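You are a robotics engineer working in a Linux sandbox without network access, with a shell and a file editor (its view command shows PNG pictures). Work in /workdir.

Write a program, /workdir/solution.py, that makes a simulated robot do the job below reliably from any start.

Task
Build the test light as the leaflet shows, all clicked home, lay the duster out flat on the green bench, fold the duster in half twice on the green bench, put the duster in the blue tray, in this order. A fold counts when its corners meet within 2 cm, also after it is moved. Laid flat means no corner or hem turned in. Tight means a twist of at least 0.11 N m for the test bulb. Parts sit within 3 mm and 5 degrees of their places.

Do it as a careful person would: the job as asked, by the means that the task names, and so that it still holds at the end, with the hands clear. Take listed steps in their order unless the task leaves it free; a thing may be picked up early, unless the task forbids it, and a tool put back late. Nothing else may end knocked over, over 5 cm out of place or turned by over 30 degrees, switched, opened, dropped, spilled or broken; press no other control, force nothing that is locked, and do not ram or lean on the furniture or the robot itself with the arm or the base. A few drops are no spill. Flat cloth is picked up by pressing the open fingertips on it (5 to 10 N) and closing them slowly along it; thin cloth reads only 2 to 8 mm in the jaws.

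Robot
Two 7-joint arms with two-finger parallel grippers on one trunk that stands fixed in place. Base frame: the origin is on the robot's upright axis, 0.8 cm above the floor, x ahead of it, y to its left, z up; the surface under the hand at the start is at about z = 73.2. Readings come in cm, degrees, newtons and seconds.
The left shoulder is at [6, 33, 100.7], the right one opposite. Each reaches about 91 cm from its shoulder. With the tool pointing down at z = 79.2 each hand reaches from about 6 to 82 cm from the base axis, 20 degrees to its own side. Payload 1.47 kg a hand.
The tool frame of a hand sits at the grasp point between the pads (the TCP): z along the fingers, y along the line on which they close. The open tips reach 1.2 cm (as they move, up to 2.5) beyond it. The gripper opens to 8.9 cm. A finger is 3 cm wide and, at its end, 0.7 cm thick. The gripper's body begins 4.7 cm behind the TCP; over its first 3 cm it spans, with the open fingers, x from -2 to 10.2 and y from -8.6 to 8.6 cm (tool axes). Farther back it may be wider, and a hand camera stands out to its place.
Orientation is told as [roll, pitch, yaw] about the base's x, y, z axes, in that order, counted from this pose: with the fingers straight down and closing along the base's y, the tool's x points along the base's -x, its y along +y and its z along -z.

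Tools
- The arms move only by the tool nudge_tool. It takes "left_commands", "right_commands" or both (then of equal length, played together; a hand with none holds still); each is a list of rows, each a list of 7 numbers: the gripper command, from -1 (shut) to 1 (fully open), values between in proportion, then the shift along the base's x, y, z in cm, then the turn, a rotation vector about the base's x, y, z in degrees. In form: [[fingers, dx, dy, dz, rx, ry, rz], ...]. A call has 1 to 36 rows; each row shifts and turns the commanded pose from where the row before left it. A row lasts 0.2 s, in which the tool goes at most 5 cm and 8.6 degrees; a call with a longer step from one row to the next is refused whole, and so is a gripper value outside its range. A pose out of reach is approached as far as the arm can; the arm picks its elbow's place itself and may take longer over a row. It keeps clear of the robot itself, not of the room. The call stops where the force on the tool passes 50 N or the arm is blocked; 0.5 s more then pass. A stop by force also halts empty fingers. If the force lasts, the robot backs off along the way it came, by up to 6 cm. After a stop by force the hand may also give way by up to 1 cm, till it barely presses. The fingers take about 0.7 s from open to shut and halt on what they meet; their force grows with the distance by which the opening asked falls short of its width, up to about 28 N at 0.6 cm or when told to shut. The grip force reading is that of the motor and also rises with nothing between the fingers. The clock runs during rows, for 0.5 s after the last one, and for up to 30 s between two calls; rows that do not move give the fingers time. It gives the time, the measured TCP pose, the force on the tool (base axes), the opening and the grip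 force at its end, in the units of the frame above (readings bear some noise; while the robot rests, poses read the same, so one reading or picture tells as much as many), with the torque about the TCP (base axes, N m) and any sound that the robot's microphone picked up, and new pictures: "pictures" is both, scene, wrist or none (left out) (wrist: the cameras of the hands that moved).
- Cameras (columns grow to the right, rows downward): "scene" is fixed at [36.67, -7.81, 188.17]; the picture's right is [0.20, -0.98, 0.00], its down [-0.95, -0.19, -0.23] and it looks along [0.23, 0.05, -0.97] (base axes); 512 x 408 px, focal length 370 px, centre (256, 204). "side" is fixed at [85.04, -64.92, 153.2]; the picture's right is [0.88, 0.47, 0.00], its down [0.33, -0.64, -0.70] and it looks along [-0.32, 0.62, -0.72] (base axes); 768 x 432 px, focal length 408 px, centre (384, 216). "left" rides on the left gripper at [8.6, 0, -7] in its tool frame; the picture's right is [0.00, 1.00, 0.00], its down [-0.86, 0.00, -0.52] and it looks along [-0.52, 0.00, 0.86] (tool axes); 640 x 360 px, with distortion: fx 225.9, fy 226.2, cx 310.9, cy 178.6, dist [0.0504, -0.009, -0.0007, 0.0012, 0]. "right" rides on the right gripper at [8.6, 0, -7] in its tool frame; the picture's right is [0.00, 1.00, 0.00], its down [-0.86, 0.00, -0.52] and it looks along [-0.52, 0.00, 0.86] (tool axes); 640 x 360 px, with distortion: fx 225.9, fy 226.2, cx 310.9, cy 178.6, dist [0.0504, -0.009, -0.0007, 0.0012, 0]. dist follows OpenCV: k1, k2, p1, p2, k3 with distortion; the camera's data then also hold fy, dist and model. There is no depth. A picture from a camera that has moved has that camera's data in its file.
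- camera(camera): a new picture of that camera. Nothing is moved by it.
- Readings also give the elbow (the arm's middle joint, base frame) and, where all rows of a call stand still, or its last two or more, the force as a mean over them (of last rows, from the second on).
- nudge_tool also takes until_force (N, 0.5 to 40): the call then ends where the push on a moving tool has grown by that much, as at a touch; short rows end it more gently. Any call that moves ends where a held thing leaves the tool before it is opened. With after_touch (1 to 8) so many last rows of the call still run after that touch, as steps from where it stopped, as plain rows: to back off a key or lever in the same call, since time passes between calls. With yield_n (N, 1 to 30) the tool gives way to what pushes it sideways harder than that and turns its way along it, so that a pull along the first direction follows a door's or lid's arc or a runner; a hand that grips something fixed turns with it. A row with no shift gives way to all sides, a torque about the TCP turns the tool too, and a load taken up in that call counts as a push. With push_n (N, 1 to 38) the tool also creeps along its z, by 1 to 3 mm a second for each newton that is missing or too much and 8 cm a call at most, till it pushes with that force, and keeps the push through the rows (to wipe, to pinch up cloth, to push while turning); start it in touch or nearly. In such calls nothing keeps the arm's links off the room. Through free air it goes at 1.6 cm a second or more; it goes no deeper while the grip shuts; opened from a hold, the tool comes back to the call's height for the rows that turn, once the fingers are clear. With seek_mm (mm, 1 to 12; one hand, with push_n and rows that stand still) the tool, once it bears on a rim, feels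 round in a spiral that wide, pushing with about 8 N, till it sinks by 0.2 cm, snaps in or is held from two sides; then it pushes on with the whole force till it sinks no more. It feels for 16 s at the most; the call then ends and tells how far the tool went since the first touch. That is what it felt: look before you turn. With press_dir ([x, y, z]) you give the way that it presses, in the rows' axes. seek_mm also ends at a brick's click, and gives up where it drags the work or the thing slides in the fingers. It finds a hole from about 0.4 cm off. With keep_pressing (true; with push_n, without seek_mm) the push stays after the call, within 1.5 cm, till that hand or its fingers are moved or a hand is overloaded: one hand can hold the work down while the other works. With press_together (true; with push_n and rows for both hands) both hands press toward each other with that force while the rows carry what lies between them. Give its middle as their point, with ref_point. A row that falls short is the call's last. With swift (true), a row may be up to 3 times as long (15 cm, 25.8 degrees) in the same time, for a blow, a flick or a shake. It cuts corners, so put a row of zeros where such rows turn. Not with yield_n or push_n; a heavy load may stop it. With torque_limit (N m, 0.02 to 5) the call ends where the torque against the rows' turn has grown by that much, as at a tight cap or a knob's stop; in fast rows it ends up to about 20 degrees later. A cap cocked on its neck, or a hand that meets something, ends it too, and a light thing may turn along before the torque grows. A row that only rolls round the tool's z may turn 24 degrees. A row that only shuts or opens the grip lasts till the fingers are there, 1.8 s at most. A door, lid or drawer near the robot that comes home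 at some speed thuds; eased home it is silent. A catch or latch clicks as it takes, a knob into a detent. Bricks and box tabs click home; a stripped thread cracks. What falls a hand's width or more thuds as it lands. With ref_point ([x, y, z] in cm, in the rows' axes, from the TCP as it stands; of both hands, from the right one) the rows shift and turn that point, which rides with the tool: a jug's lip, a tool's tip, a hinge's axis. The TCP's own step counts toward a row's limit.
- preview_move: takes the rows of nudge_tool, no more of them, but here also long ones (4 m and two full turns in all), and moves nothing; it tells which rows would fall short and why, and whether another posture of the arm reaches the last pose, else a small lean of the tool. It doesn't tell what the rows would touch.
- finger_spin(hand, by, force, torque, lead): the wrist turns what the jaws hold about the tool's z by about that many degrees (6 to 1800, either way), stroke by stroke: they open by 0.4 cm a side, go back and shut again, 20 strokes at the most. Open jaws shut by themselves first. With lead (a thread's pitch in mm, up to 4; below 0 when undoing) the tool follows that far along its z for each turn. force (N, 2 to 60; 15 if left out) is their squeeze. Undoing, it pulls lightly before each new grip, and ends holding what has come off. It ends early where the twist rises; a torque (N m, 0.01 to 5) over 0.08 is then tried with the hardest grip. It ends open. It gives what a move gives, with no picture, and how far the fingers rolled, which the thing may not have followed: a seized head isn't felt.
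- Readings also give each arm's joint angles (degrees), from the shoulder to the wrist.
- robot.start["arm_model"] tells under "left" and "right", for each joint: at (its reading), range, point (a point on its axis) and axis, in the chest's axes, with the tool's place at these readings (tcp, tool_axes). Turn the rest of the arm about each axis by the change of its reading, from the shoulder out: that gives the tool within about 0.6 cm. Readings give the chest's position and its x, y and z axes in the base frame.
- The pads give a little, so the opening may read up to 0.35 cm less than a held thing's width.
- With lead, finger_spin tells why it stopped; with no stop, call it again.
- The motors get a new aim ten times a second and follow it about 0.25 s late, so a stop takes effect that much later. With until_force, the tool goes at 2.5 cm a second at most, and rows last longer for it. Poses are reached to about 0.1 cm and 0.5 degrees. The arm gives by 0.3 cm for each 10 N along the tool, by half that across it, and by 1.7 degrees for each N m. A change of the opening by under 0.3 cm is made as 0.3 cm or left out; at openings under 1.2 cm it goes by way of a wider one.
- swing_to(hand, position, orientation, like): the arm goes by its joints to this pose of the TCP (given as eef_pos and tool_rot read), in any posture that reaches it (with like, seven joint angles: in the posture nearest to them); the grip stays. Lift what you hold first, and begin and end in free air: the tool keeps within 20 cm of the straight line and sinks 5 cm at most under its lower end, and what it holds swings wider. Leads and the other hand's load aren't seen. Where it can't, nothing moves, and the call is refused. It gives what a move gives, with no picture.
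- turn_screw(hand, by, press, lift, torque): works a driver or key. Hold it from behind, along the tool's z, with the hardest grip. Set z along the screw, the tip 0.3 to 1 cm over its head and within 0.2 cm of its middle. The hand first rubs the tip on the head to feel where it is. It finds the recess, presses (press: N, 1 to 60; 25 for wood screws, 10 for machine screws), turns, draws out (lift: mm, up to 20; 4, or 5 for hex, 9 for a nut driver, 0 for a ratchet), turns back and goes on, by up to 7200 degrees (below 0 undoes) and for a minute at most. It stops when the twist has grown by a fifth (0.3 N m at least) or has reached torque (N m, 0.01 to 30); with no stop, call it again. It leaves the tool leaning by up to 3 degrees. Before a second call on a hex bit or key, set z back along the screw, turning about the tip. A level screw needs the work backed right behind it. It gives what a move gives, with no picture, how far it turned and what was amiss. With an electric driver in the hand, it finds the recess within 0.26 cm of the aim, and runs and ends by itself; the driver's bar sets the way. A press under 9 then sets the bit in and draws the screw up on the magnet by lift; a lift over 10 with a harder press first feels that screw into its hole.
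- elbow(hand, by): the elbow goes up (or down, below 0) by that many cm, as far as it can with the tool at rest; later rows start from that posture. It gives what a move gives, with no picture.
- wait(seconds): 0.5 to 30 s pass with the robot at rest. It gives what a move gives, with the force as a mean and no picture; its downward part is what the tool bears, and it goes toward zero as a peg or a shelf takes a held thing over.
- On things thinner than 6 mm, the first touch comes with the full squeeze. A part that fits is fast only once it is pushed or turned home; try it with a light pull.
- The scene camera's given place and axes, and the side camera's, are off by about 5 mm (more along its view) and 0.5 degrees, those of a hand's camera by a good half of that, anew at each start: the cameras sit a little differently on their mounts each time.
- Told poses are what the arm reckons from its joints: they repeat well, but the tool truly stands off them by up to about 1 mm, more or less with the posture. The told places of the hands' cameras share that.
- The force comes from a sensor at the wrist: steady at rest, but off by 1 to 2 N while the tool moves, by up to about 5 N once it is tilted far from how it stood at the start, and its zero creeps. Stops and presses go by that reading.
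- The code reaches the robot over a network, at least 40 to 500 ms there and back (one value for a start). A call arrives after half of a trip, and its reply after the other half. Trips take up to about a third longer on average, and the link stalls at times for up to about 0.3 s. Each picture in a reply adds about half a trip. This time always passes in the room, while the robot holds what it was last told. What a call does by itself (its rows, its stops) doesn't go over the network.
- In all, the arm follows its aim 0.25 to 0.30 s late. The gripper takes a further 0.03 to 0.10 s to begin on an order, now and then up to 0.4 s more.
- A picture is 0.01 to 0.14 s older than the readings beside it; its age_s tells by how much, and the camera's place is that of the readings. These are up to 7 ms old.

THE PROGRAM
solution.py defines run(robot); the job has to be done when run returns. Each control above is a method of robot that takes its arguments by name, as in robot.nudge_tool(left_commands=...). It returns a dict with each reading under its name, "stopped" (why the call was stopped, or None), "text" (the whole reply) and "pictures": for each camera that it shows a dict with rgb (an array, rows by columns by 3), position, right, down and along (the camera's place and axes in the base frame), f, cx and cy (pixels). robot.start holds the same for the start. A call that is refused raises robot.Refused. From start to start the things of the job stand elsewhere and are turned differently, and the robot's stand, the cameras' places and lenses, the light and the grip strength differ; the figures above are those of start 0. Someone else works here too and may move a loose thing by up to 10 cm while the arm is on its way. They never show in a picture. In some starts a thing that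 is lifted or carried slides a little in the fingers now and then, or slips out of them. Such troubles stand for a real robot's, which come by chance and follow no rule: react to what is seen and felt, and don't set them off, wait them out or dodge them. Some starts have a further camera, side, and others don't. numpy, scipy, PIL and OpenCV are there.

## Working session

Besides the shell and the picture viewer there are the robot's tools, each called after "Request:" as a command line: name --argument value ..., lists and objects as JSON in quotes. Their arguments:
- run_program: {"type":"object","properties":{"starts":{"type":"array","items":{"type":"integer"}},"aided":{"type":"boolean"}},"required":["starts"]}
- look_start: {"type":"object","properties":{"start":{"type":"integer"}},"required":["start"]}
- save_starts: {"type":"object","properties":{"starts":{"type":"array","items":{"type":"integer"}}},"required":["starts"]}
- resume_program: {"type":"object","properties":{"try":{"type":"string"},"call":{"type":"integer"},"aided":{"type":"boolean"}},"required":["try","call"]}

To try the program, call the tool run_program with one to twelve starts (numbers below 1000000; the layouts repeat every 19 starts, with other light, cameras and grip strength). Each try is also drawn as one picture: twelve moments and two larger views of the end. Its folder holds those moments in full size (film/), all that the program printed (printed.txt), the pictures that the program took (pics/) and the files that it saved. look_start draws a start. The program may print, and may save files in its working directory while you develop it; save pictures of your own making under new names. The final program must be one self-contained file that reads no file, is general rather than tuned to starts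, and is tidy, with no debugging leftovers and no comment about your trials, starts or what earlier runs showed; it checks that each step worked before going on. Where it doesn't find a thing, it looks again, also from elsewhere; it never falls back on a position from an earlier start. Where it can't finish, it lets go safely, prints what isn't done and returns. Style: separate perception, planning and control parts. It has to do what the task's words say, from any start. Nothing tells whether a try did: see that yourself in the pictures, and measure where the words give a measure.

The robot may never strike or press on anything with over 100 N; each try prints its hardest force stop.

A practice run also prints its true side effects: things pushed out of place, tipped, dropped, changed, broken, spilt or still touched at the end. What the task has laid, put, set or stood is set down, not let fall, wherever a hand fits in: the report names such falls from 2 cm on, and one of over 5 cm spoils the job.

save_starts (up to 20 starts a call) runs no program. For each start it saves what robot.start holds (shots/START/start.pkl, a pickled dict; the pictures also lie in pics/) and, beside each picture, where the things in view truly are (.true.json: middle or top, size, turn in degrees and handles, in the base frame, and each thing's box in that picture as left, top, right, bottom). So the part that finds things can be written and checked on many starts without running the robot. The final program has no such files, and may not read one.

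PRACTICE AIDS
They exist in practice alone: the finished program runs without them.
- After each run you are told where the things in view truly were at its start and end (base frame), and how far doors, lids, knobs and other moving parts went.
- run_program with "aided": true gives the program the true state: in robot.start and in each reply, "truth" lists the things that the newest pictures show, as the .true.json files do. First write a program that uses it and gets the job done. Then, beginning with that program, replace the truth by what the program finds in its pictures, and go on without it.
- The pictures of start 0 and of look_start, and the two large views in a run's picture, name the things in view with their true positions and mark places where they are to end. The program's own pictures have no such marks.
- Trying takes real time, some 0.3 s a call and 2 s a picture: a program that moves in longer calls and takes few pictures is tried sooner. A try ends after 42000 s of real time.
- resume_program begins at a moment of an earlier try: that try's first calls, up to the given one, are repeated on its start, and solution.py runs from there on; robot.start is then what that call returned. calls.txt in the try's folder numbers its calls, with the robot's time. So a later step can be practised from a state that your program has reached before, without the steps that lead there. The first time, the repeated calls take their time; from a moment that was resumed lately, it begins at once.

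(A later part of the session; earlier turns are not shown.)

```bash
cd /workdir && ./build.sh dev/trace.py dev/w1.py dev/w2.py && cat src/26_parts.py && sed -n '/def colours/,/^    def [a-z]/p' src/20_view.py && cat > /tmp/c86.py <<'E'
import sys; sys.path.insert(0,'dev')
from lib import *
vs=[loadv(f) for f in sorted(glob.glob('runs/158_start86/v/*.pkl'))[62:68]]
ims=[]
for v in vs:
    im=v.rgb[...,::-1].copy(); m=(v.colours['black']>.5).astype(np.uint8)
    cv2.drawContours(im,cv2.findContours(m,cv2.RETR_LIST,cv2.CHAIN_APPROX_NONE)[0],-1,(0,0,255),1)
    ims.append(cv2.resize(im,(480,270),interpolation=cv2.INTER_AREA))
cv2.imwrite('m.png',np.vstack([np.hstack(ims[:3]),np.hstack(ims[3:])]))
E
python /tmp/c86.py
```

```text
class Finder:
    """Fits a part's silhouette to the pixels of its colour in some views."""

    def __init__(self, part, views, alike=(), covers=()):
        """`alike` are pieces of other things that may look like the part; `covers` are pieces that may hide it."""
        self.part, self.layers = part, []
        for view in views:
            counted = view.unhidden * view.outside(alike)
            own, green = view.colours[part.colour] * counted, view.colours["green"]
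            counted *= np.maximum(view.outside(covers), own + green > 0)
            evidence = own - (own == 0) * (0.3 + 0.7 * green) * counted
            self.layers.append((view, own, counted, cv2.GaussianBlur(evidence, (0, 0), 1.2)))

    def overlap(self, pose):
        pieces, total = self.part.at(pose), 0
        for view, _, _, evidence in self.layers:
            window = view.window(np.concatenate(pieces), 1)
            total += np.vdot(view.silhouette(pieces, window), cut_out(evidence, window))
        return float(total)

    def quality(self, pose):
        """1 where the silhouettes are full of the part's colour and there is none round them; 0 for no likeness."""
        pieces, sums = self.part.at(pose), np.full((2, 2), 1e-6)
        for view, own, counted, _ in self.layers:
            margin = int(0.7 * view.focal[0] / length(view.eye - pose[:3, 3])) + 2
            window = view.window(np.concatenate(pieces), margin)
            inside, own, counted = view.silhouette(pieces, window), cut_out(own, window), cut_out(counted, window)
            around = cv2.dilate(inside, np.ones((2 * margin, 2 * margin))) - cv2.dilate(inside, np.ones((3, 3)))
            telling = np.maximum(own > 0, 0.5 + 0.5 * cut_out(view.colours["green"], window))
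            sums += [[np.vdot(inside, own), np.vdot(inside, counted * telling)],
                     [np.vdot(around, own), np.vdot(around, counted)]]
        return sums[0, 0] / (sums[0, 1] + 10) - 2 * sums[1, 0] / (sums[1, 1] + 10)

    def refine(self, pose, resting=True, stride=0.4):
        """The best pose near the given one: slid and turned on its support, or else free in space."""
        middle, per_cm = self.part.middle(pose), 100 / self.part.size.max()
        free = [0, 1, 5] if resting else list(range(6))
        if resting and self.part.is_round and abs(pose[2, 2]) > 0.99:
            free = [0, 1]

        def moved(values):
            change = np.eye(6)[:, free] @ values
            return pose_of(middle + change[:3], turn(change[3:] * per_cm)) @ shifted(pose, -middle)

        simplex = np.vstack([np.zeros(len(free)), stride * np.eye(len(free))])
        return moved(optimize.minimize(lambda values: -self.overlap(moved(values)), simplex[0], method="Nelder-Mead",
                                       options={"initial_simplex": simplex, "xatol": stride / 30, "fatol": np.inf}).x)

    def marks(self, pose):
        """Above 0 if the face that would be the part's top shows its bore, strip or rocker; below 0 if it is plain."""
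        spots = grid((-1, -1), (1, 1), 0.1).reshape(-1, 2)
        spots = spots[length(spots) <= (1 if self.part.is_round else 2)]
        points = apply(pose, at_height(spots * (0.45 * self.part.size[:2] - 0.22), self.part.size[2] - 0.05))
        slope, total = at_height(spots, 1), 0
        for view, *_ in self.layers:
            sight = view.eye - points.mean(0)
            if unit(sight) @ pose[:3, 2] > 0.02 * max(length(sight), 17) and view.sample(view.unhidden, points).min() == 1:
                shades = np.log(view.sample(view.rgb, points) + 40.0)
                contrast = np.std(shades - slope @ np.linalg.lstsq(slope, shades)[0])
                own, green = (view.sample(view.colours[name], points) for name in (self.part.colour, "green"))
                total += min(contrast / 0.024 - 2, 1 - 10 * np.mean(green > own) + 5 * np.mean(own + green == 0))
        return np.clip(total, -1, 1) * self.part.is_marked

    def fit(self, place):
        """The likeliest way in which the part rests at about that place, and by how much it beats the next one."""
        poses = []
        for tilt in self.part.tilts:
            yaws = [0] if self.part.is_round and tilt in (0, 180) else range(0, 360, 30)
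            guesses = [raised(self.part.resting(place, yaw, tilt), support(place)) for yaw in yaws]
            poses.append(self.refine(max(guesses, key=self.overlap), stride=self.part.size.max() / 5))
            if 0 < tilt < 180:
                poses.append(self.refine(self.part.reversed(poses[-1])))
        overlaps = np.array([self.overlap(pose) for pose in poses])
        scores = overlaps / np.abs(overlaps).max(initial=1) + 0.12 * np.array([self.marks(pose) for pose in poses])
        return poses[np.argmax(scores)], np.diff(np.sort(np.r_[-1, scores]))[-1]

    def search(self, low, high):
        """Poses within the rectangle at which the part may lie, the likeliest first."""
        cell, radius = 0.3, self.part.size.mean() / 2
        places = grid(low, high, cell)
        points = at_height(places, support(places) + self.part.size.min() * 0.6)
        own, counted = (sum(layer[0].sample(layer[k], points) for layer in self.layers) for k in (1, 2))
        share = own / np.maximum(counted, 1)
        near, far = (ndimage.gaussian_filter(share, spread * radius / cell, mode="nearest") for spread in (0.8, 2))
        blobs = near - 1.5 * far
        peaks = (blobs == ndimage.maximum_filter(blobs, int(2 * radius / cell))) & (blobs > 0.03)
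        poses = [self.fit(place)[0] for place in places[peaks][np.argsort(-blobs[peaks])[:8]]]
        return [pose for pose in sorted(poses, key=self.quality, reverse=True) if self.quality(pose) > 0.3]


    def colours(self):
        """A mask for each colour name. Colours are judged against the bench's green, which evens out the light."""
        red, green, blue = np.moveaxis(np.log(cv2.GaussianBlur(self.rgb.astype(np.float32), (0, 0), 0.7) + 6), -1, 0)
        shades = np.stack([red - green, blue - green, green])
        bench = np.all(np.abs(shades[:2] + 0.24) < 0.22, 0) & (shades[0] + shades[1] < -0.25) & (green > 3.6)
        usual = np.median(shades[:, bench], 1) if bench.sum() > 2000 else np.array([-0.17, -0.21, 4.75])
        warmth, blueness, light = shades - usual[:, None, None]
        masks = {"green": (warmth < 0.115 + 0.12 * np.minimum(light + 0.7, 0)) & (np.abs(blueness + 0.08) < 0.32),
                 "blue": (blueness - warmth > 0.45) & (light > -1.8),
                 "red": (warmth > 0.8) & (warmth + light > -0.6) & (blueness > -0.4),
                 "yellow": (blueness < -0.4) & (warmth + 0.3 * blueness < 0.33)}
        rest = ~np.any(list(masks.values()), 0)
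        masks["wood"] = rest & (warmth > 0.42) & (blueness < -0.1) & (light > -1.0)
        masks["brown"] = rest & ~(masks["wood"] & (light > 3 * blueness - 0.1)) & ((warmth > 0.25) & (light < 0.1) | (light < -1.7))
        masks["black"] = rest & (warmth < 0.28) & (light < np.minimum(6 * (blueness - 0.13), 0).clip(-0.8))
        masks["pale"] = rest & (warmth < 0.34) & (np.abs(blueness) < 0.25) & (light > -0.85)
        masks["pale"] = masks["pale"] * np.where(masks["black"], 0.4, 1)
        mirroring = (warmth < 0.36) & (light < surroundings(light) - 0.8)
        masks["black"] = fill_marks(masks["black"] | mirroring, masks["yellow"])
        return {name: (mask * self.unhidden).astype(np.float32) for name, mask in masks.items()}

    def sample(self, image, points, outside=0.0):
```

View /workdir/m.png

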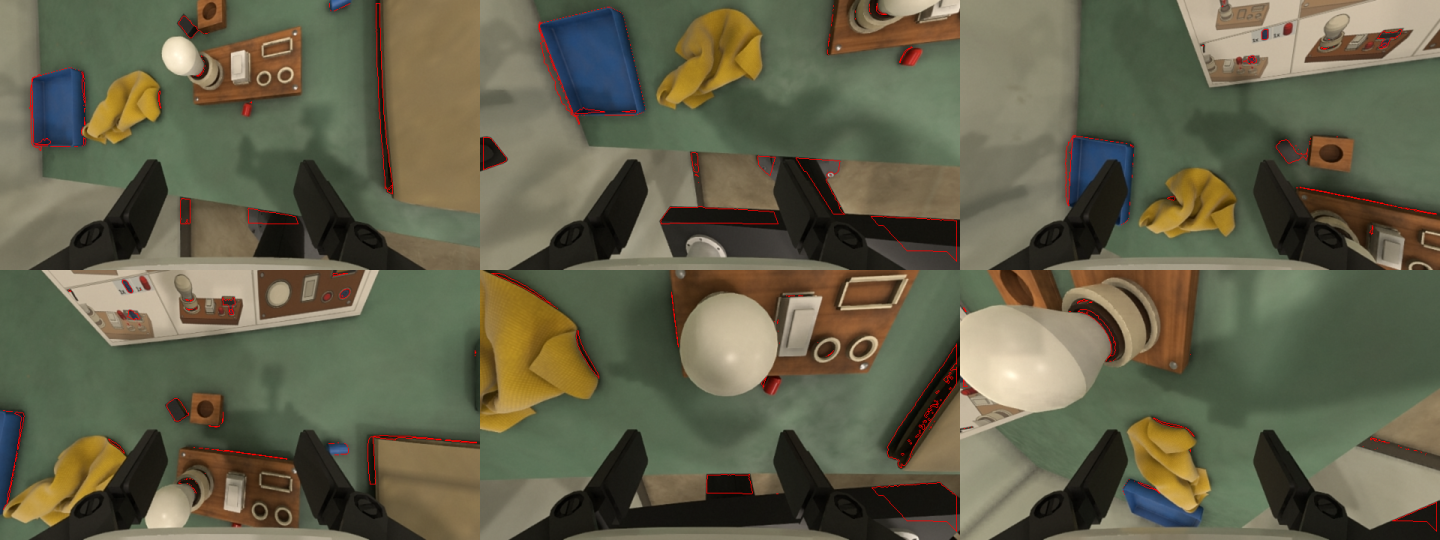

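```bash
cd /workdir && cat > /tmp/e.py <<'E'
import sys; sys.path.insert(0,'dev')
from ed import *
sub('28',"if colour == part.colour]","if colour == part.colour or (colour, part) == (\"brown\", FUSE)]")
sub('28',"        sightings = []\n","        sightings = [[(part, pose, 0)] for part, pose in self.poses.items() if part not in (HOLDER, BULB)]\n")
E
python /tmp/e.py; ./build.sh dev/trace.py dev/w1.py dev/w2.py; cat > /tmp/c86.py <<'E'
import sys; sys.path.insert(0,'dev')
from lib import *
fs=sorted(glob.glob('runs/158_start86/v/*.pkl'))
d=pickle.load(open('runs/158_start86/switch.state','rb'))
for k in (62,68,74):
    S=Scene.__new__(Scene); S.low,S.high,S.clutter=d['low'],d['high'],d['clutter']; S.poses={KIT[i]:P for i,P in d['poses'].items()}; S.fitted=[KIT[i] for i in d['fitted']]; S.tray=None
    S.update([loadv(f) for f in fs[k:k+4]],(-30,-26),(24,32)); print([(p.name,p.middle(P)) for p,P in S.poses.items()][3:])
E
python /tmp/c86.py
```

```text
[('switch', array([ 0.  , -0.5 ,  3.35])), ('fuse bridge', array([10.46, 10.92,  0.7 ])), ('probe terminal', array([  7.02, -13.65,   0.7 ])), ('pilot neon', array([-6.01, -0.65,  0.7 ]))]
[('switch', array([ 0.  , -0.5 ,  3.35])), ('fuse bridge', array([10.42, 10.92,  0.7 ])), ('probe terminal', array([  7.01, -13.61,   0.7 ])), ('pilot neon', array([-5.99, -0.68,  0.7 ]))]
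[('switch', array([ 0.  , -0.5 ,  3.35])), ('fuse bridge', array([10.45, 10.93,  0.7 ])), ('probe terminal', array([  7.03, -13.63,   0.7 ])), ('pilot neon', array([-6.01, -0.68,  0.7 ]))]
```

```bash
cd /workdir && cat > /tmp/e.py <<'E'
import sys; sys.path.insert(0,'dev')
from ed import *
sub('28',"        sightings = [[(part, pose, 0)] for part, pose in self.poses.items() if part not in (HOLDER, BULB)]\n","        sightings = []\n")
E
python /tmp/e.py; ./build.sh dev/trace.py dev/w1.py dev/w2.py; python /tmp/c86.py | cut -c1-100; echo "LIMIT[0]=700; STOP=9; RESUME={80:'158_start80/c613',77:'158_start77/c693',72:'141_start72/c560'}" > dev/v.py; ./build.sh dev/trace.py dev/x1.py dev/v.py; grep -n -B6 -A8 "STOPPED" runs/141_start73/log.txt | cut -c1-220 | head -40
```

```text
[('switch', array([ 0.  , -0.5 ,  3.35])), ('fuse bridge', array([10.46, 10.92,  0.7 ])), ('probe te
[('switch', array([ 0.  , -0.5 ,  3.35])), ('fuse bridge', array([10.42, 10.92,  0.7 ])), ('probe te
[('switch', array([ 0.  , -0.5 ,  3.35])), ('fuse bridge', array([10.45, 10.93,  0.7 ])), ('probe te
70- 635  took #387 1.41
71- 645  over #392 v63 [ 0.02 -0.05  1.56] true [ 3.45 15.91  2.15] t90
72- 648  set True 1 [ 0.01 -0.05 -0.03] [0.31 0.03 0.5 ]
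73- 666 inspect #408 v66 rminal True [ 3.59 16.01  0.7 ] t90 y166 true [ 3.49 16.1   0.55] t90
74- 668  plan left 24>24 w1.4 o3.2 grip[0.   2.39 1.2 ] to [ 3.1 15.7]
75- 681  took #416 1.37
76: 687    # 418 swing_to STOPPED stopped (left hand): the force on the tool passed its limit at 62 N (the readings are from after the stop); the commanded pose is now the measured one
77- 687    #418 heard: pop
78- 687 PRINT #418 The probe terminal: stopped (left hand): the force on the tool passed its limit at 62 N (the readings are from after the stop); the commanded pose is now the measured one; looking again.
79- 689    #419 heard: snap
80- 725 inspect #445 v72 rminal True [ 5.44 19.01  0.7 ] t90 y141 true [ 5.35 19.08  0.55] t90
81- 728  plan left 0>0 w2.2 o4.0 grip[-0.    1.99  1.1 ] to [ 4.6 15.7]
82- 741  took #453 2.2
83- 754  over #458 v74 [-0.02 -0.02  1.52] true [ 3.37 16.03  2.05] t90
84- 758  set True 1 [ 0.04 -0.03  0.06] [-0.34 -0.13  0.4 ]
```

Request:
resume_program --try "141_start72" --call 560 --aided true

```text
start 72: the program ran to its end; ended at 1223 s after 90 calls; force stops 0; side effects: none; picture: runs/159_start72/film.png
truly, at the start (base frame, cm): skirt ring middle [40.3, -15.8, 75.3], turned 154.0 degrees; bulb holder middle [47.6, -14.9, 76.4], turned 41.0 degrees; test bulb middle [71.5, -17.4, 76.3], turned -80.0 degrees; switch module middle [42.3, 3.6, 75.5], turned 33.0 degrees; fuse bridge middle [72.3, 3.3, 75.1], turned 74.0 degrees; pilot neon middle [53.0, -0.2, 75.1], turned -151.0 degrees; probe terminal middle [78.1, 6.5, 75.1], turned 135.0 degrees; duster middle [60.0, 13.0, 76.5], its own corners [[52.0, 18.4, 74.4], [55.0, 9.6, 74.5], [57.7, 8.0, 79.2], [62.5, 18.9, 74.4]], 23% lying open; green bench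 top [68.7, -27.0, 74.4], turned -97.0 degrees; blue tray top [62.6, 47.8, 74.8], turned -97.0 degrees; solder reel middle [53.9, -37.3, 78.7], turned -97.0 degrees; folded beige shorts middle [50.4, -39.4, 76.8], turned -96.0 degrees; folded beige shorts middle [48.3, -40.7, 75.1], turned -98.0 degrees; red tape middle [46.5, -44.9, 78.6], turned -97.0 degrees
truly, at the end (base frame, cm): skirt ring middle [59.1, -2.0, 79.3], turned -132.0 degrees; bulb holder middle [59.1, -2.0, 78.6], turned 114.0 degrees; test bulb middle [59.1, -2.0, 82.3], turned 77.0 degrees; switch module middle [58.5, -7.6, 77.7], turned -97.0 degrees; fuse bridge middle [59.8, -13.1, 77.7], turned -97.0 degrees; pilot neon middle [56.1, -10.8, 77.6], turned -87.0 degrees; probe terminal middle [55.7, -13.8, 77.8], turned -67.0 degrees; duster middle [63.2, 46.8, 75.1], its own corners [[55.3, 41.7, 75.0], [55.4, 42.5, 74.9], [55.1, 42.3, 74.8], [55.6, 42.2, 75.4]], 26% lying open; green bench top [68.7, -27.0, 74.4], turned -97.0 degrees; blue tray top [62.6, 47.8, 74.8], turned -97.0 degrees; red tape middle [46.5, -44.9, 78.6], turned -97.0 degrees; blue tray middle [62.6, 47.8, 75.8], turned -97.0 degrees; folded beige shorts middle [50.4, -39.4, 76.8], turned -96.0 degrees; solder reel middle [53.9, -37.3, 78.7], turned -97.0 degrees; folded beige shorts middle [48.3, -40.7, 75.1], turned -98.0 degrees; dish middle [71.6, -45.4, 75.5], turned -97.0 degrees
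```

```bash
cd /workdir && ./dg.sh 159; python dev/res2.py 159; grep -E "^ *41[3-9]" runs/141_start73/calls.txt | cut -c1-330; cat src/40_arm.py; ls runs/141_start73/v | sed -n 66,69p
```

```text
72(15) 0p  1f0: 
159 72 l-10:0/20:10>24   0.95 over [ 0.6 -0.0] low [ 0.2] side [-0.3 -0.2] z [ 0.2  0.6] oh1.5/1.1 scoop 3.1 2.5 hem-0.4 err+0.2
413 755.9 s nudge_tool
414 757.8 s nudge_tool
415 759.2 s nudge_tool
416 760.9 s nudge_tool
417 764.0 s swing_to
418 765.3 s wait
419 766.5 s nudge_tool
# ======================================================================================
# Planning
# ======================================================================================


class Arm:
    """Kinematics of one arm in the base frame, for many postures at once."""

    def __init__(self, start, side):
        model, chest = start["arm_model"][side], np.array(start["chest position"])
        self.zero = np.array(model["at"])
        self.low, self.high = np.array(model["range"]).T
        self.points, self.axes = np.array(model["point"]) + chest, unit(model["axis"])
        self.tool = pose_of(np.array(model["tcp"]) + chest, turn(turn_vector(np.array(model["tool_axes"]).T)))
        self.shoulder = self.points[0]

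    def chain(self, joints):
        """Tool poses, joint places and joint axes for postures of shape (n, 7)."""
        motion = np.broadcast_to(np.eye(4), (len(joints), 4, 4))
        places, axes = [], []
        for point, axis, angle in zip(self.points, self.axes, (joints - self.zero).T):
            places.append(motion[:, :3, :3] @ point + motion[:, :3, 3])
            axes.append(motion[:, :3, :3] @ axis)
            rotation = turn(angle[:, None] * axis)
            motion = motion @ pose_of(point - rotation @ point, rotation)
        return motion @ self.tool, np.stack(places, 1), np.stack(axes, 1)

    def refine(self, joints, poses, rounds, ease=np.ones(7)):
        """Moves the postures toward the tool poses, and tells which get there with room to spare."""
        for _ in range(rounds):
            tool, places, axes = self.chain(joints)
            twist = np.radians(turn_vector(poses[:, :3, :3] @ np.swapaxes(tool[:, :3, :3], 1, 2)))
            error = np.concatenate([(poses[:, :3, 3] - tool[:, :3, 3]) / 30, twist], 1)
            rates = np.concatenate([np.cross(axes, tool[:, None, :3, 3] - places) / 30, axes], 2) * ease[:, None]
            normal = rates @ np.swapaxes(rates, 1, 2) + 1e-3 * np.eye(7)
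            step = ease * np.degrees(np.linalg.solve(normal, rates @ error[..., None])[..., 0])
            joints = joints + step * np.minimum(1, 20 / (np.abs(step).max(1, keepdims=True) + 1e-9))
        inside = np.all((joints > self.low + 3) & (joints < self.high - 3), 1)
        return joints, inside & (length(error) < 2e-3) & (joints[:, 3] > 24)

    def solve(self, poses):
        """Elbow-up postures for tool poses (n, 4, 4), and which of them are reached."""
        joints = np.tile([0.0, 15, 0, 105, 0, 60, 0], (len(poses), 1))
        wrist = poses[:, :3, 3] - 24 * poses[:, :3, 2]
        joints[:, 0] = bearing(wrist - self.shoulder) * np.sign(self.axes[0, 2])
        tool, _, axes = self.chain(joints)
        roll = np.swapaxes(tool[:, :3, :3], 1, 2) @ poses[:, :3, :3]
        sense = np.sign(np.sum(axes[:, 6] * tool[:, :3, 2], 1))
        joints[:, 6] = sense * np.degrees(np.arctan2(roll[:, 1, 0] - roll[:, 0, 1], roll[:, 0, 0] + roll[:, 1, 1]))
        return self.refine(joints, poses, 16, np.array([1, 1, 0.5, 1, 1, 1, 1]))

    def follow(self, joints, poses):
        """The postures that the arm passes from `joints` along the poses, or None if it can't follow them."""
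        postures = [np.array([joints], float)]
        for pose in poses:
            posture, reached = self.refine(postures[-1], pose[None], 4)
            if not reached[0]:
                return None
            postures.append(posture)
        return np.concatenate(postures)


065_inal.pkl
066_inal.pkl
067_inal.pkl
068_inal.pkl
```

```bash
cd /workdir && ls runs/141_start73 | head -30; sed -n 60,70p runs/141_start73/log.txt | cut -c1-150;  sed -n 84,100p runs/141_start73/log.txt | cut -c1-150; grep -h "passed its limit" runs/1[0-5]*/log.txt | grep STOPPED | cut -c1-110 | head; grep -l "swing_to STOPPED" runs/*/log.txt
```

```text
bridge.state
bulb.state
c617.state
c626.state
c635.state
c647.state
c659.state
c671.state
c683.state
c710.state
c719.state
c734.state
c746.state
c762.state
calls.txt
film
film.png
holder.state
log.txt
neon.state
pics
printed.txt
ring.state
shot695_scoop.png
shot724_scoop.png
shot754_scoop.png
solution.py
switch.state
terminal.state
top00.png
 548 inspect #335 v56 bridge True [ 3.72 16.    1.07] t0 y-90 true [ 3.47 16.01  0.95] t0
 548  plan left 0>0 w3.6 o5.4 grip[0.  0.  3.3] to [ 2.  -5.8]
 559  took #343 3.61
 569  over #348 v58 [0.01 0.02 2.11] true [ 2.   -5.67  5.25] t1
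 584  set True 3 [-0.2  -0.05  0.23] [0.32 0.54 1.5 ]
 601    #362 heard: snap
 606  pressed #366 [0.19 0.05 0.06]
 606 STATE bridge #366 t671
 620 inspect #379 v61 rminal True [18.35  5.35  0.7 ] t90 y144 true [18.29  5.47  0.55] t90
 623  plan left 24>24 w1.4 o2.3 grip[-0.    2.39  1.2 ] to [ 4.6 15.7]
 635  took #387 1.41
 758  set True 1 [ 0.04 -0.03  0.06] [-0.34 -0.13  0.4 ]
 772 inspect #469 v76 rminal True [ 3.57 15.89  0.7 ] t90 y-16 true [ 3.47 16.01  0.55] t90
 773  plan left 57>33 w1.4 o3.2 grip[0.   2.13 3.11] to [ 3.5 16. ]
 785  took #477 1.37
 790    # 479 swing_to was refused: it found no way there; nothing moved
 798  over #483 v78 [0.08 0.02 1.51] true [ 3.45 15.91  2.55] t1
 801  set True 1 [ 0.08 -0.01 -0.08] [0.02 0.1  0.2 ]
 816 inspect #495 v80 rminal True [ 3.56 15.8   1.1 ] t0 y-90 true [ 3.45 15.91  0.95] t0
 816  plan left 0>0 w1.4 o3.2 grip[0.   0.   3.38] to [-2. -7.]
 827  took #503 1.41
 839  over #508 v82 [ 0.04 -0.02  2.15] true [-2.06 -6.94  5.25] t0
 843  set True 1 [ 0.05 -0.02  0.17] [ 0.29 -0.06  0.1 ]
 857    #517 heard: snap
 860  pressed #519 [0.15 0.03 0.04]
 860 STATE terminal #519 t945
 871 inspect #528 v84 t neon True [16.93 12.25  0.7 ] t90 y58 true [16.77 12.24  0.55] t90
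 875  plan left 24>24 w2.1 o3.9 grip[-0.5   2.4   1.03] to [ 4.5 15.7]
 687    # 418 swing_to STOPPED stopped (left hand): the force on the tool passed its limit at 62 N (the readin
 454    # 207 nudge_tool STOPPED stopped in row 3 (right hand): the force on the tool passed its limit at 50 N
runs/033_start7/log.txt
runs/034_start7/log.txt
runs/070_start2/log.txt
runs/071_start3/log.txt
runs/120_start2/log.txt
runs/120_start4/log.txt
runs/123_start4/log.txt
runs/141_start58/log.txt
runs/141_start63/log.txt
runs/141_start73/log.txt
runs/158_start79/log.txt
```

```bash
cd /workdir && grep -B2 -A2 "swing_to STOPPED" runs/1[2-5]*/log.txt | cut -c6-190; cat > /tmp/c73.py <<'E'
import sys; sys.path.insert(0,'dev')
from lib import *
fs=sorted(glob.glob('runs/141_start73/v/*.pkl'))
for k in (66,67,68):
    v=loadv(fs[k]); print(k,v.d['call'],v.tool[:3,3],azimuth_and_lean(v.tool))
E
python /tmp/c73.py
```

```text
120_start2/log.txt- 716  plan right 8>8 w2.2 o4.0 grip[0.77 2.18 1.1 ] to [-5.9 17.5]
120_start2/log.txt- 731  took #360 2.21
120_start2/log.txt: 737    # 362 swing_to STOPPED stopped (right hand): the held thing left the tool; the commanded pose is now the measured one
120_start2/log.txt- 737    #362 heard: thud
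120_start2/log.txt- 737 PRINT #362 The probe terminal: stopped (right hand): the held thing left the tool; the commanded pose is now the measured one; looking again.

120_start4/log.txt- 515  plan right 0>0 w2.1 o4.0 grip[0.   1.99 1.07] to [-8.  25.9]
120_start4/log.txt- 524  took #291 2.2
120_start4/log.txt: 528    # 292 swing_to STOPPED stopped (right hand): the held thing left the tool; the commanded pose is now the measured one
120_start4/log.txt- 528 PRINT #292 The fuse bridge: stopped (right hand): the held thing left the tool; the commanded pose is now the measured one; looking again.
120_start4/log.txt- 533 inspect #297 v52 bridge False [-14.58  -5.41   0.7 ] t90 y96 true [-5.2  28.17  0.63] t90

123_start4/log.txt- 708  plan right 0>0 w1.4 o3.2 grip[0.   0.   3.38] to [-2. -7.]
123_start4/log.txt- 717  took #429 1.36
123_start4/log.txt: 721    # 430 swing_to STOPPED stopped (right hand): the held thing left the tool; the commanded pose is now the measured one
123_start4/log.txt- 721 PRINT #430 The probe terminal: stopped (right hand): the held thing left the tool; the commanded pose is now the measured one; looking again.
123_start4/log.txt- 725 inspect #435 v71 rminal False [-6.77 24.98  1.1 ] t0 y-90 true [-4.79 13.87  0.68] t90

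141_start58/log.txt- 150  plan right 0>0 w4.6 o6.4 grip[0.   0.   2.49] to [0.  5.2]
141_start58/log.txt- 162  took #108 4.6
141_start58/log.txt: 164    # 109 swing_to STOPPED stopped (right hand): the held thing left the tool; the commanded pose is now the measured one
141_start58/log.txt- 164 PRINT #109 The skirt ring: stopped (right hand): the held thing left the tool; the commanded pose is now the measured one; looking again.
141_start58/log.txt- 172 inspect #117 v29 t ring True [-14.02   8.49   0.9 ] t0 y-90 true [-14.03   8.45   0.91] t0

141_start63/log.txt- 106  plan right 0>0 w3.8 o5.6 grip[0.   0.   4.43] to [0.  5.2]
141_start63/log.txt- 118  took #74 3.28
141_start63/log.txt: 123    # 75 swing_to STOPPED stopped (right hand): the held thing left the tool; the commanded pose is now the measured one
141_start63/log.txt- 123 PRINT #75 The bulb holder: stopped (right hand): the held thing left the tool; the commanded pose is now the measured one; looking again.
141_start63/log.txt- 129 inspect #80 v24 holder False [-13.81   7.71   2.  ] t0 y-90 true [-7.54  4.95  3.04] t64

141_start73/log.txt- 668  plan left 24>24 w1.4 o3.2 grip[0.   2.39 1.2 ] to [ 3.1 15.7]
141_start73/log.txt- 681  took #416 1.37
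141_start73/log.txt: 687    # 418 swing_to STOPPED stopped (left hand): the force on the tool passed its limit at 62 N (the readings are from after the stop); the commanded pose is now 
141_start73/log.txt- 687    #418 heard: pop
141_start73/log.txt- 687 PRINT #418 The probe terminal: stopped (left hand): the force on the tool passed its limit at 62 N (the readings are from after the stop); the commanded pose is

158_start79/log.txt- 838  plan right 0>0 w2.1 o3.9 grip[-0.    1.99  1.03] to [-10.7   3.5]
158_start79/log.txt- 848  took #527 2.07
158_start79/log.txt: 851    # 528 swing_to STOPPED stopped (right hand): the held thing left the tool; the commanded pose is now the measured one
158_start79/log.txt- 851 PRINT #528 The pilot neon: stopped (right hand): the held thing left the tool; the commanded pose is now the measured one; looking again.
158_start79/log.txt- 856 inspect #533 v73 t neon False [-17.92   1.16   0.7 ] t90 y-114 true [-21.22   1.4    0.69] t90
66 413 [ 3.71 15.97  6.67] (np.float64(165.991995034254), array([23.26, -5.95]))
67 428 [ 7.19 22.14 11.46] (np.float64(-99.85628065927972), array([18.83, -6.71]))
68 431 [ 5.28 16.64  7.83] (np.float64(124.22656866878556), array([19.25, -5.37]))
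```

```bash
cd /workdir && ./build.sh dev/trace.py dev/w1.py dev/w2.py; cat dev/fold1.py | head -20; cat > /tmp/c73.py <<'E'
import sys; sys.path.insert(0,'dev')
from lib import *
class R: start=pickle.load(open('shots/16/start.pkl','rb'))
c=Workcell(Link(R)); d=pickle.load(open('runs/141_start73/bridge.state','rb'))
for h,x in zip(c.hands,d['hands']): h.frame,h.mount,h.told_mount,h.is_calibrated,h.asked=x
S=Scene.__new__(Scene); S.low,S.high,S.clutter=d['low'],d['high'],d['clutter']; S.poses={KIT[i]:P for i,P in d['poses'].items()}; S.fitted=[KIT[i] for i in d['fitted']]; S.tray=None
h=c.left; print(h.arm.low,h.arm.high,h.shoulder)
S.poses[PROBE]=PROBE.resting(np.array([3.59,16.01]),166,90)
t=TransferPlanner(S,h,PROBE,S.poses[PROBE]).step(h)
for P in (t.start@t.grip,t.goal@t.grip): print(P[:3,3],azimuth_and_lean(P),h.arm.solve((h.frame@raised(P,3.5))[None]))
E
python /tmp/c73.py
```

```text
import os; import sys; sys.path.insert(0,'dev'); from fold0 import *
def ds(c): return '---' if not c else ' '.join('%s%s%d,%d/%d,%d>%d'%(s.hand.side[0],'+-'[s.facing<0],s.roll,s.last_roll,s.lean,s.last_lean,round(np.degrees(np.arctan2(p[:2,2]@c.along,-p[2,2])))) for s,p in zip(c.scoops,c.landing[-2]))+' %.0f,%.0f w%.0f c%.0f'%(*c.hem,bearing(c.along),c.cost)
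def real(k):
    C,S=setup(k%19); F=sorted(glob.glob('runs/12[03]_start%d/c*.state'%k)+glob.glob('runs/135_start%d/c*.state'%(k+38))) if k<19 else sorted(glob.glob('runs/*_start%d/c[0-9][0-9][0-9].state'%k))[:1]
    if F:
        d=pickle.load(open(F[-1],'rb')); S.low,S.high,S.clutter,S.tray=d['low'],d['high'],d['clutter'],d['tray']
        for h,x in zip(C.hands,d['hands']): h.frame=x[0]
    return C,S
if __name__=='__main__':
  for k in map(int,sys.argv[1:]):
    C,S=real(k); t=time.time(); P=FoldPlanner(S,C.hands); o=[ds(P.first_fold(27.4,1.45))+' %.0fs'%(time.time()-t)]
    for plan,size in ((P.second_fold,27.2),(lambda e:P.stow(e,3.5),13.6),(lambda e:P.stow(e,-3.5),13.6))[:int(os.environ.get("N",3))]:
        t=time.time(); p=P.scooping_place(plan,size); o.append('y%.0f %s %.0fs'%(p[1],ds(plan(p+np.outer((-size/2,size/2),BACK))),time.time()-t))
    print('%2d'%k,' | '.join(o),flush=True)
[-175. -116. -175.   -3. -175.  -95. -175.] [175. 118. 175. 181. 175. 178. 175.] [-39.42  31.53  26.55]
[ 3.69 15.99  3.09] (np.float64(166.0), array([23.29, -5.81])) (array([[  10.82,    7.55,   -7.77,  149.25,  -30.57,   -0.86, -147.93]]), array([ True]))
[ 1.9  16.03  3.09] (np.float64(-14.999999999999993), array([-23.18,   6.21])) (array([[  7.39,  25.52,   0.17, 109.06,   1.94,  69.36,   3.58]]), array([ True]))
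```

```bash
cd /workdir && for d in runs/135_* runs/141_* runs/158_* runs/123_*; do grep -q "STATE neon" $d/log.txt && echo -n "$(basename $d | sed 's/_start/:/') $(( $(grep heard $d/log.txt | grep -oE 'snap|click' | wc -l) - $(grep heard $d/log.txt | grep -o pop | wc -l) ))/$(grep heard $d/log.txt | grep -o pop | wc -l)  "; done; echo; grep -h heard runs/158_*/log.txt runs/141_*/log.txt | sed 's/.*heard//' | sort | uniq -c
```

```text
135:39 5/3  135:40 5/4  135:42 5/1  135:43 5/1  135:44 5/4  135:45 4/4  135:46 5/4  135:49 5/2  135:50 5/2  135:51 5/2  135:52 5/2  135:54 5/5  141:57 5/1  141:58 5/4  141:60 5/3  141:62 5/4  141:64 5/3  141:66 5/1  141:70 5/5  141:71 5/4  141:72 5/2  141:73 5/2  141:75 5/3  158:76 5/4  158:77 5/5  158:78 5/5  158:79 5/8  158:80 5/5  158:84 5/3  158:85 5/3  158:88 5/4  158:91 5/1  158:96 5/2  123:1 5/1  123:12 5/2  123:16 5/1  123:2 5/4  123:3 5/7  123:4 5/4  123:5 5/2  123:7 5/3  
     76 : pop
    183 : snap
```

```bash
cd /workdir && grep -E "heard|STATE|PRINT|STOPPED| set | latch|pressed" runs/135_start45/log.txt | cut -c1-110 | sed 's/  */ /g' | tr '\n' ';' | cut -c1-2200
```

```text
 128 set True 1 [0.01 0.05 0.11] [0.41 0.02 1.6 ]; 144 #90 heard: snap; 150 pressed #94 [0.16 0.01 0.03]; 150 STATE holder #94 t167; 188 set True 1 [-0.02 0.04 -0.01] [0.31 0.04 0. ]; 198 STATE ring #122 t220; 237 set True 4 [0.09 0.05 0.53] [ 0.44 -0.39 -0.2 ]; 265 #163 heard: pop; 286 #169 heard: snap; 286 latch #169 True; 293 #172 heard: pop; 310 #177 heard: snap; 310 latch #177 True; 318 #180 heard: pop; 330 #184 heard: snap; 330 latch #184 True; 351 latch #200 True; 352 STATE bulb #201 t396; 385 set True 1 [0.01 0.02 0.16] [-0.16 0.23 0.9 ]; 398 #232 heard: snap; 401 pressed #235 [ 0.09 -0.08 -0.05]; 401 STATE switch #235 t460; 438 set True 1 [ 0.01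 0.01 -0.02] [-0.22 0.45 0.4 ]; 473 set True 1 [0.01 0.12 0.09] [0.09 0.49 0.7 ]; 505 set True 2 [0.09 0.02 0.19] [ 1.47 0.23 -0.6 ]; 515 #325 heard: snap; 518 pressed #328 [0.14 0.03 0.03]; 518 STATE bridge #328 t628; 554 set True 1 [0.01 0.04 0.02] [-0.06 -0.29 0.5 ]; 585 set True 1 [-0.03 -0.01 -0.1 ] [0.27 0.36 0.5 ]; 624 set True 1 [-0. 0.21 0.12] [-0.07 -0.39 0.1 ]; 660 set True 2 [ 0.05 -0.03 0.1 ] [ 0.02 -0.41 0.3 ]; 673 #443 heard: snap; 677 pressed #446 [ 0.09 -0.03 -0.02]; 677 STATE terminal #446 t841; 709 set True 1 [0.03 0.02 0.03] [-0.47 0.19 0.7 ]; 743 set True 1 [ 0.1 -0.02 0.2 ] [-0.12 -0.08 -0.3 ]; 783 set True 1 [-0.01 -0.02 -0.2 ] [ 0.26 -0.25 0.1 ]; 797 #525 heard: snap; 800 pressed #528 [ 0.12 -0.01 0.01]; 800 STATE neon #528 t998; 981 #601 heard: pop;
```

```bash
cd /workdir && grep -B4 -A3 "#601 heard" runs/135_start45/log.txt | cut -c1-160; sed -n 596,603p runs/135_start45/calls.txt; sed -n '/ folder /,$p' runs/1[3-5]*/log.txt | grep -c "heard: pop"; for f in runs/1[3-5]*/log.txt; do sed -n '/ folder /,$p' $f | grep -H --label=$f heard; done
```

```text
 930   scoop #592 l 0.16 0.16 y35 z 3.4 2.5
 936    elbow #594 r [ 70   3 -17 154 -21  17 152]
 936   plan l-17,0/20,-12>30 r-10,0/15,10>12 w-180 c27
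 967   hem #600 [-6. 27.] [[0.3, -0.2], [1.9, 0.2]] true [[0.4, 13.8, 0.0], [2.3, -13.6, -0.1]] [-0.4 -0.1  0.2] [ 0.6 -0.1  1.1]
 981    #601 heard: pop
 989 look 45 #608 f1 0.75 v99 1 a0.98 [-11.8  26.1] [13.4 13.3] [27.  27.6] [[-7.3, -6.9, -7.4, -6.8], [-13.4, 13.2, 13.7, -13.7], [0.0, 0.1, -0.1, -0.1]]
1019 look 45 #617 f1 0.81 v100 1 a1.00 [-11.   20.3] [13.4 13.4] [27.3 27.5] [[-6.7, -6.5, -7.0, -6.2], [-13.5, 13.3, 13.9, -13.6], [-0.1, 0.1, -0.1, -0.3]] oh1
1032   scoop #622 l 0.2 y20 z 2.8 2.5
596 1136.5 s camera
597 1137.0 s camera
598 1142.9 s nudge_tool
599 1144.3 s nudge_tool
600 1147.6 s swing_to
601 1148.9 s nudge_tool
602 1151.2 s swing_to
603 1153.7 s nudge_tool
107
runs/135_start45/log.txt: 981    #601 heard: pop
```

```bash
cd /workdir && cat > /tmp/e.py <<'E'
import sys; sys.path.insert(0,'dev')
from ed import *
sub('75','''    def last_catch(self, since=0):
        """How a catch was last heard to go."""
        return ([None] + self.sounds[since:])[-1]
''','''    def has_clicked(self):
        """Whether the catch of the part in work was last heard to shut."""
        return self.sounds[self.heard:][-1:] == ["snap"]

    def are_catches_shut(self):
        """Whether every catch that was heard to spring was heard to shut again."""
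        return self.sounds.count("snap") - self.sounds.count("pop") >= sum(part in RIMS for part in self.scene.fitted)

    def check_catches(self):
        """A knock on the bulb may spring the holder's catch. Then the bulb is tightened and the catch shut once more."""
        if not self.are_catches_shut():
            self.hand = self.cell.use(self.main)
            self.screw_in()
''')
sub('75','until=lambda: self.last_catch(self.heard) == "snap")','until=self.has_clicked)')
sub('75','if self.last_catch(self.heard) != "snap":','if not self.has_clicked():')
sub('75','if self.last_catch() == "pop":','if not self.are_catches_shut():')
sub('75','until=lambda: self.last_catch() == "snap")','until=self.are_catches_shut)')
sub('75','return self.last_catch() == "snap"','return self.are_catches_shut()')
sub('90','''    Folder(cell).finish()
    to_do.pop(0)
''','''    builder.check_catches()
    Folder(cell).finish()
    to_do.pop(0)
    builder.check_catches()
''')
sub('90','''["lay the duster flat, fold it twice and put it in the tray"]''','''["lay the duster flat, fold it twice and put it in the tray", "check the catches"]''')
E
python /tmp/e.py; grep -n last_catch src/*.py dev/trace.py; ./build.sh dev/trace.py dev/w1.py dev/w2.py
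```

```text
(no output)
```

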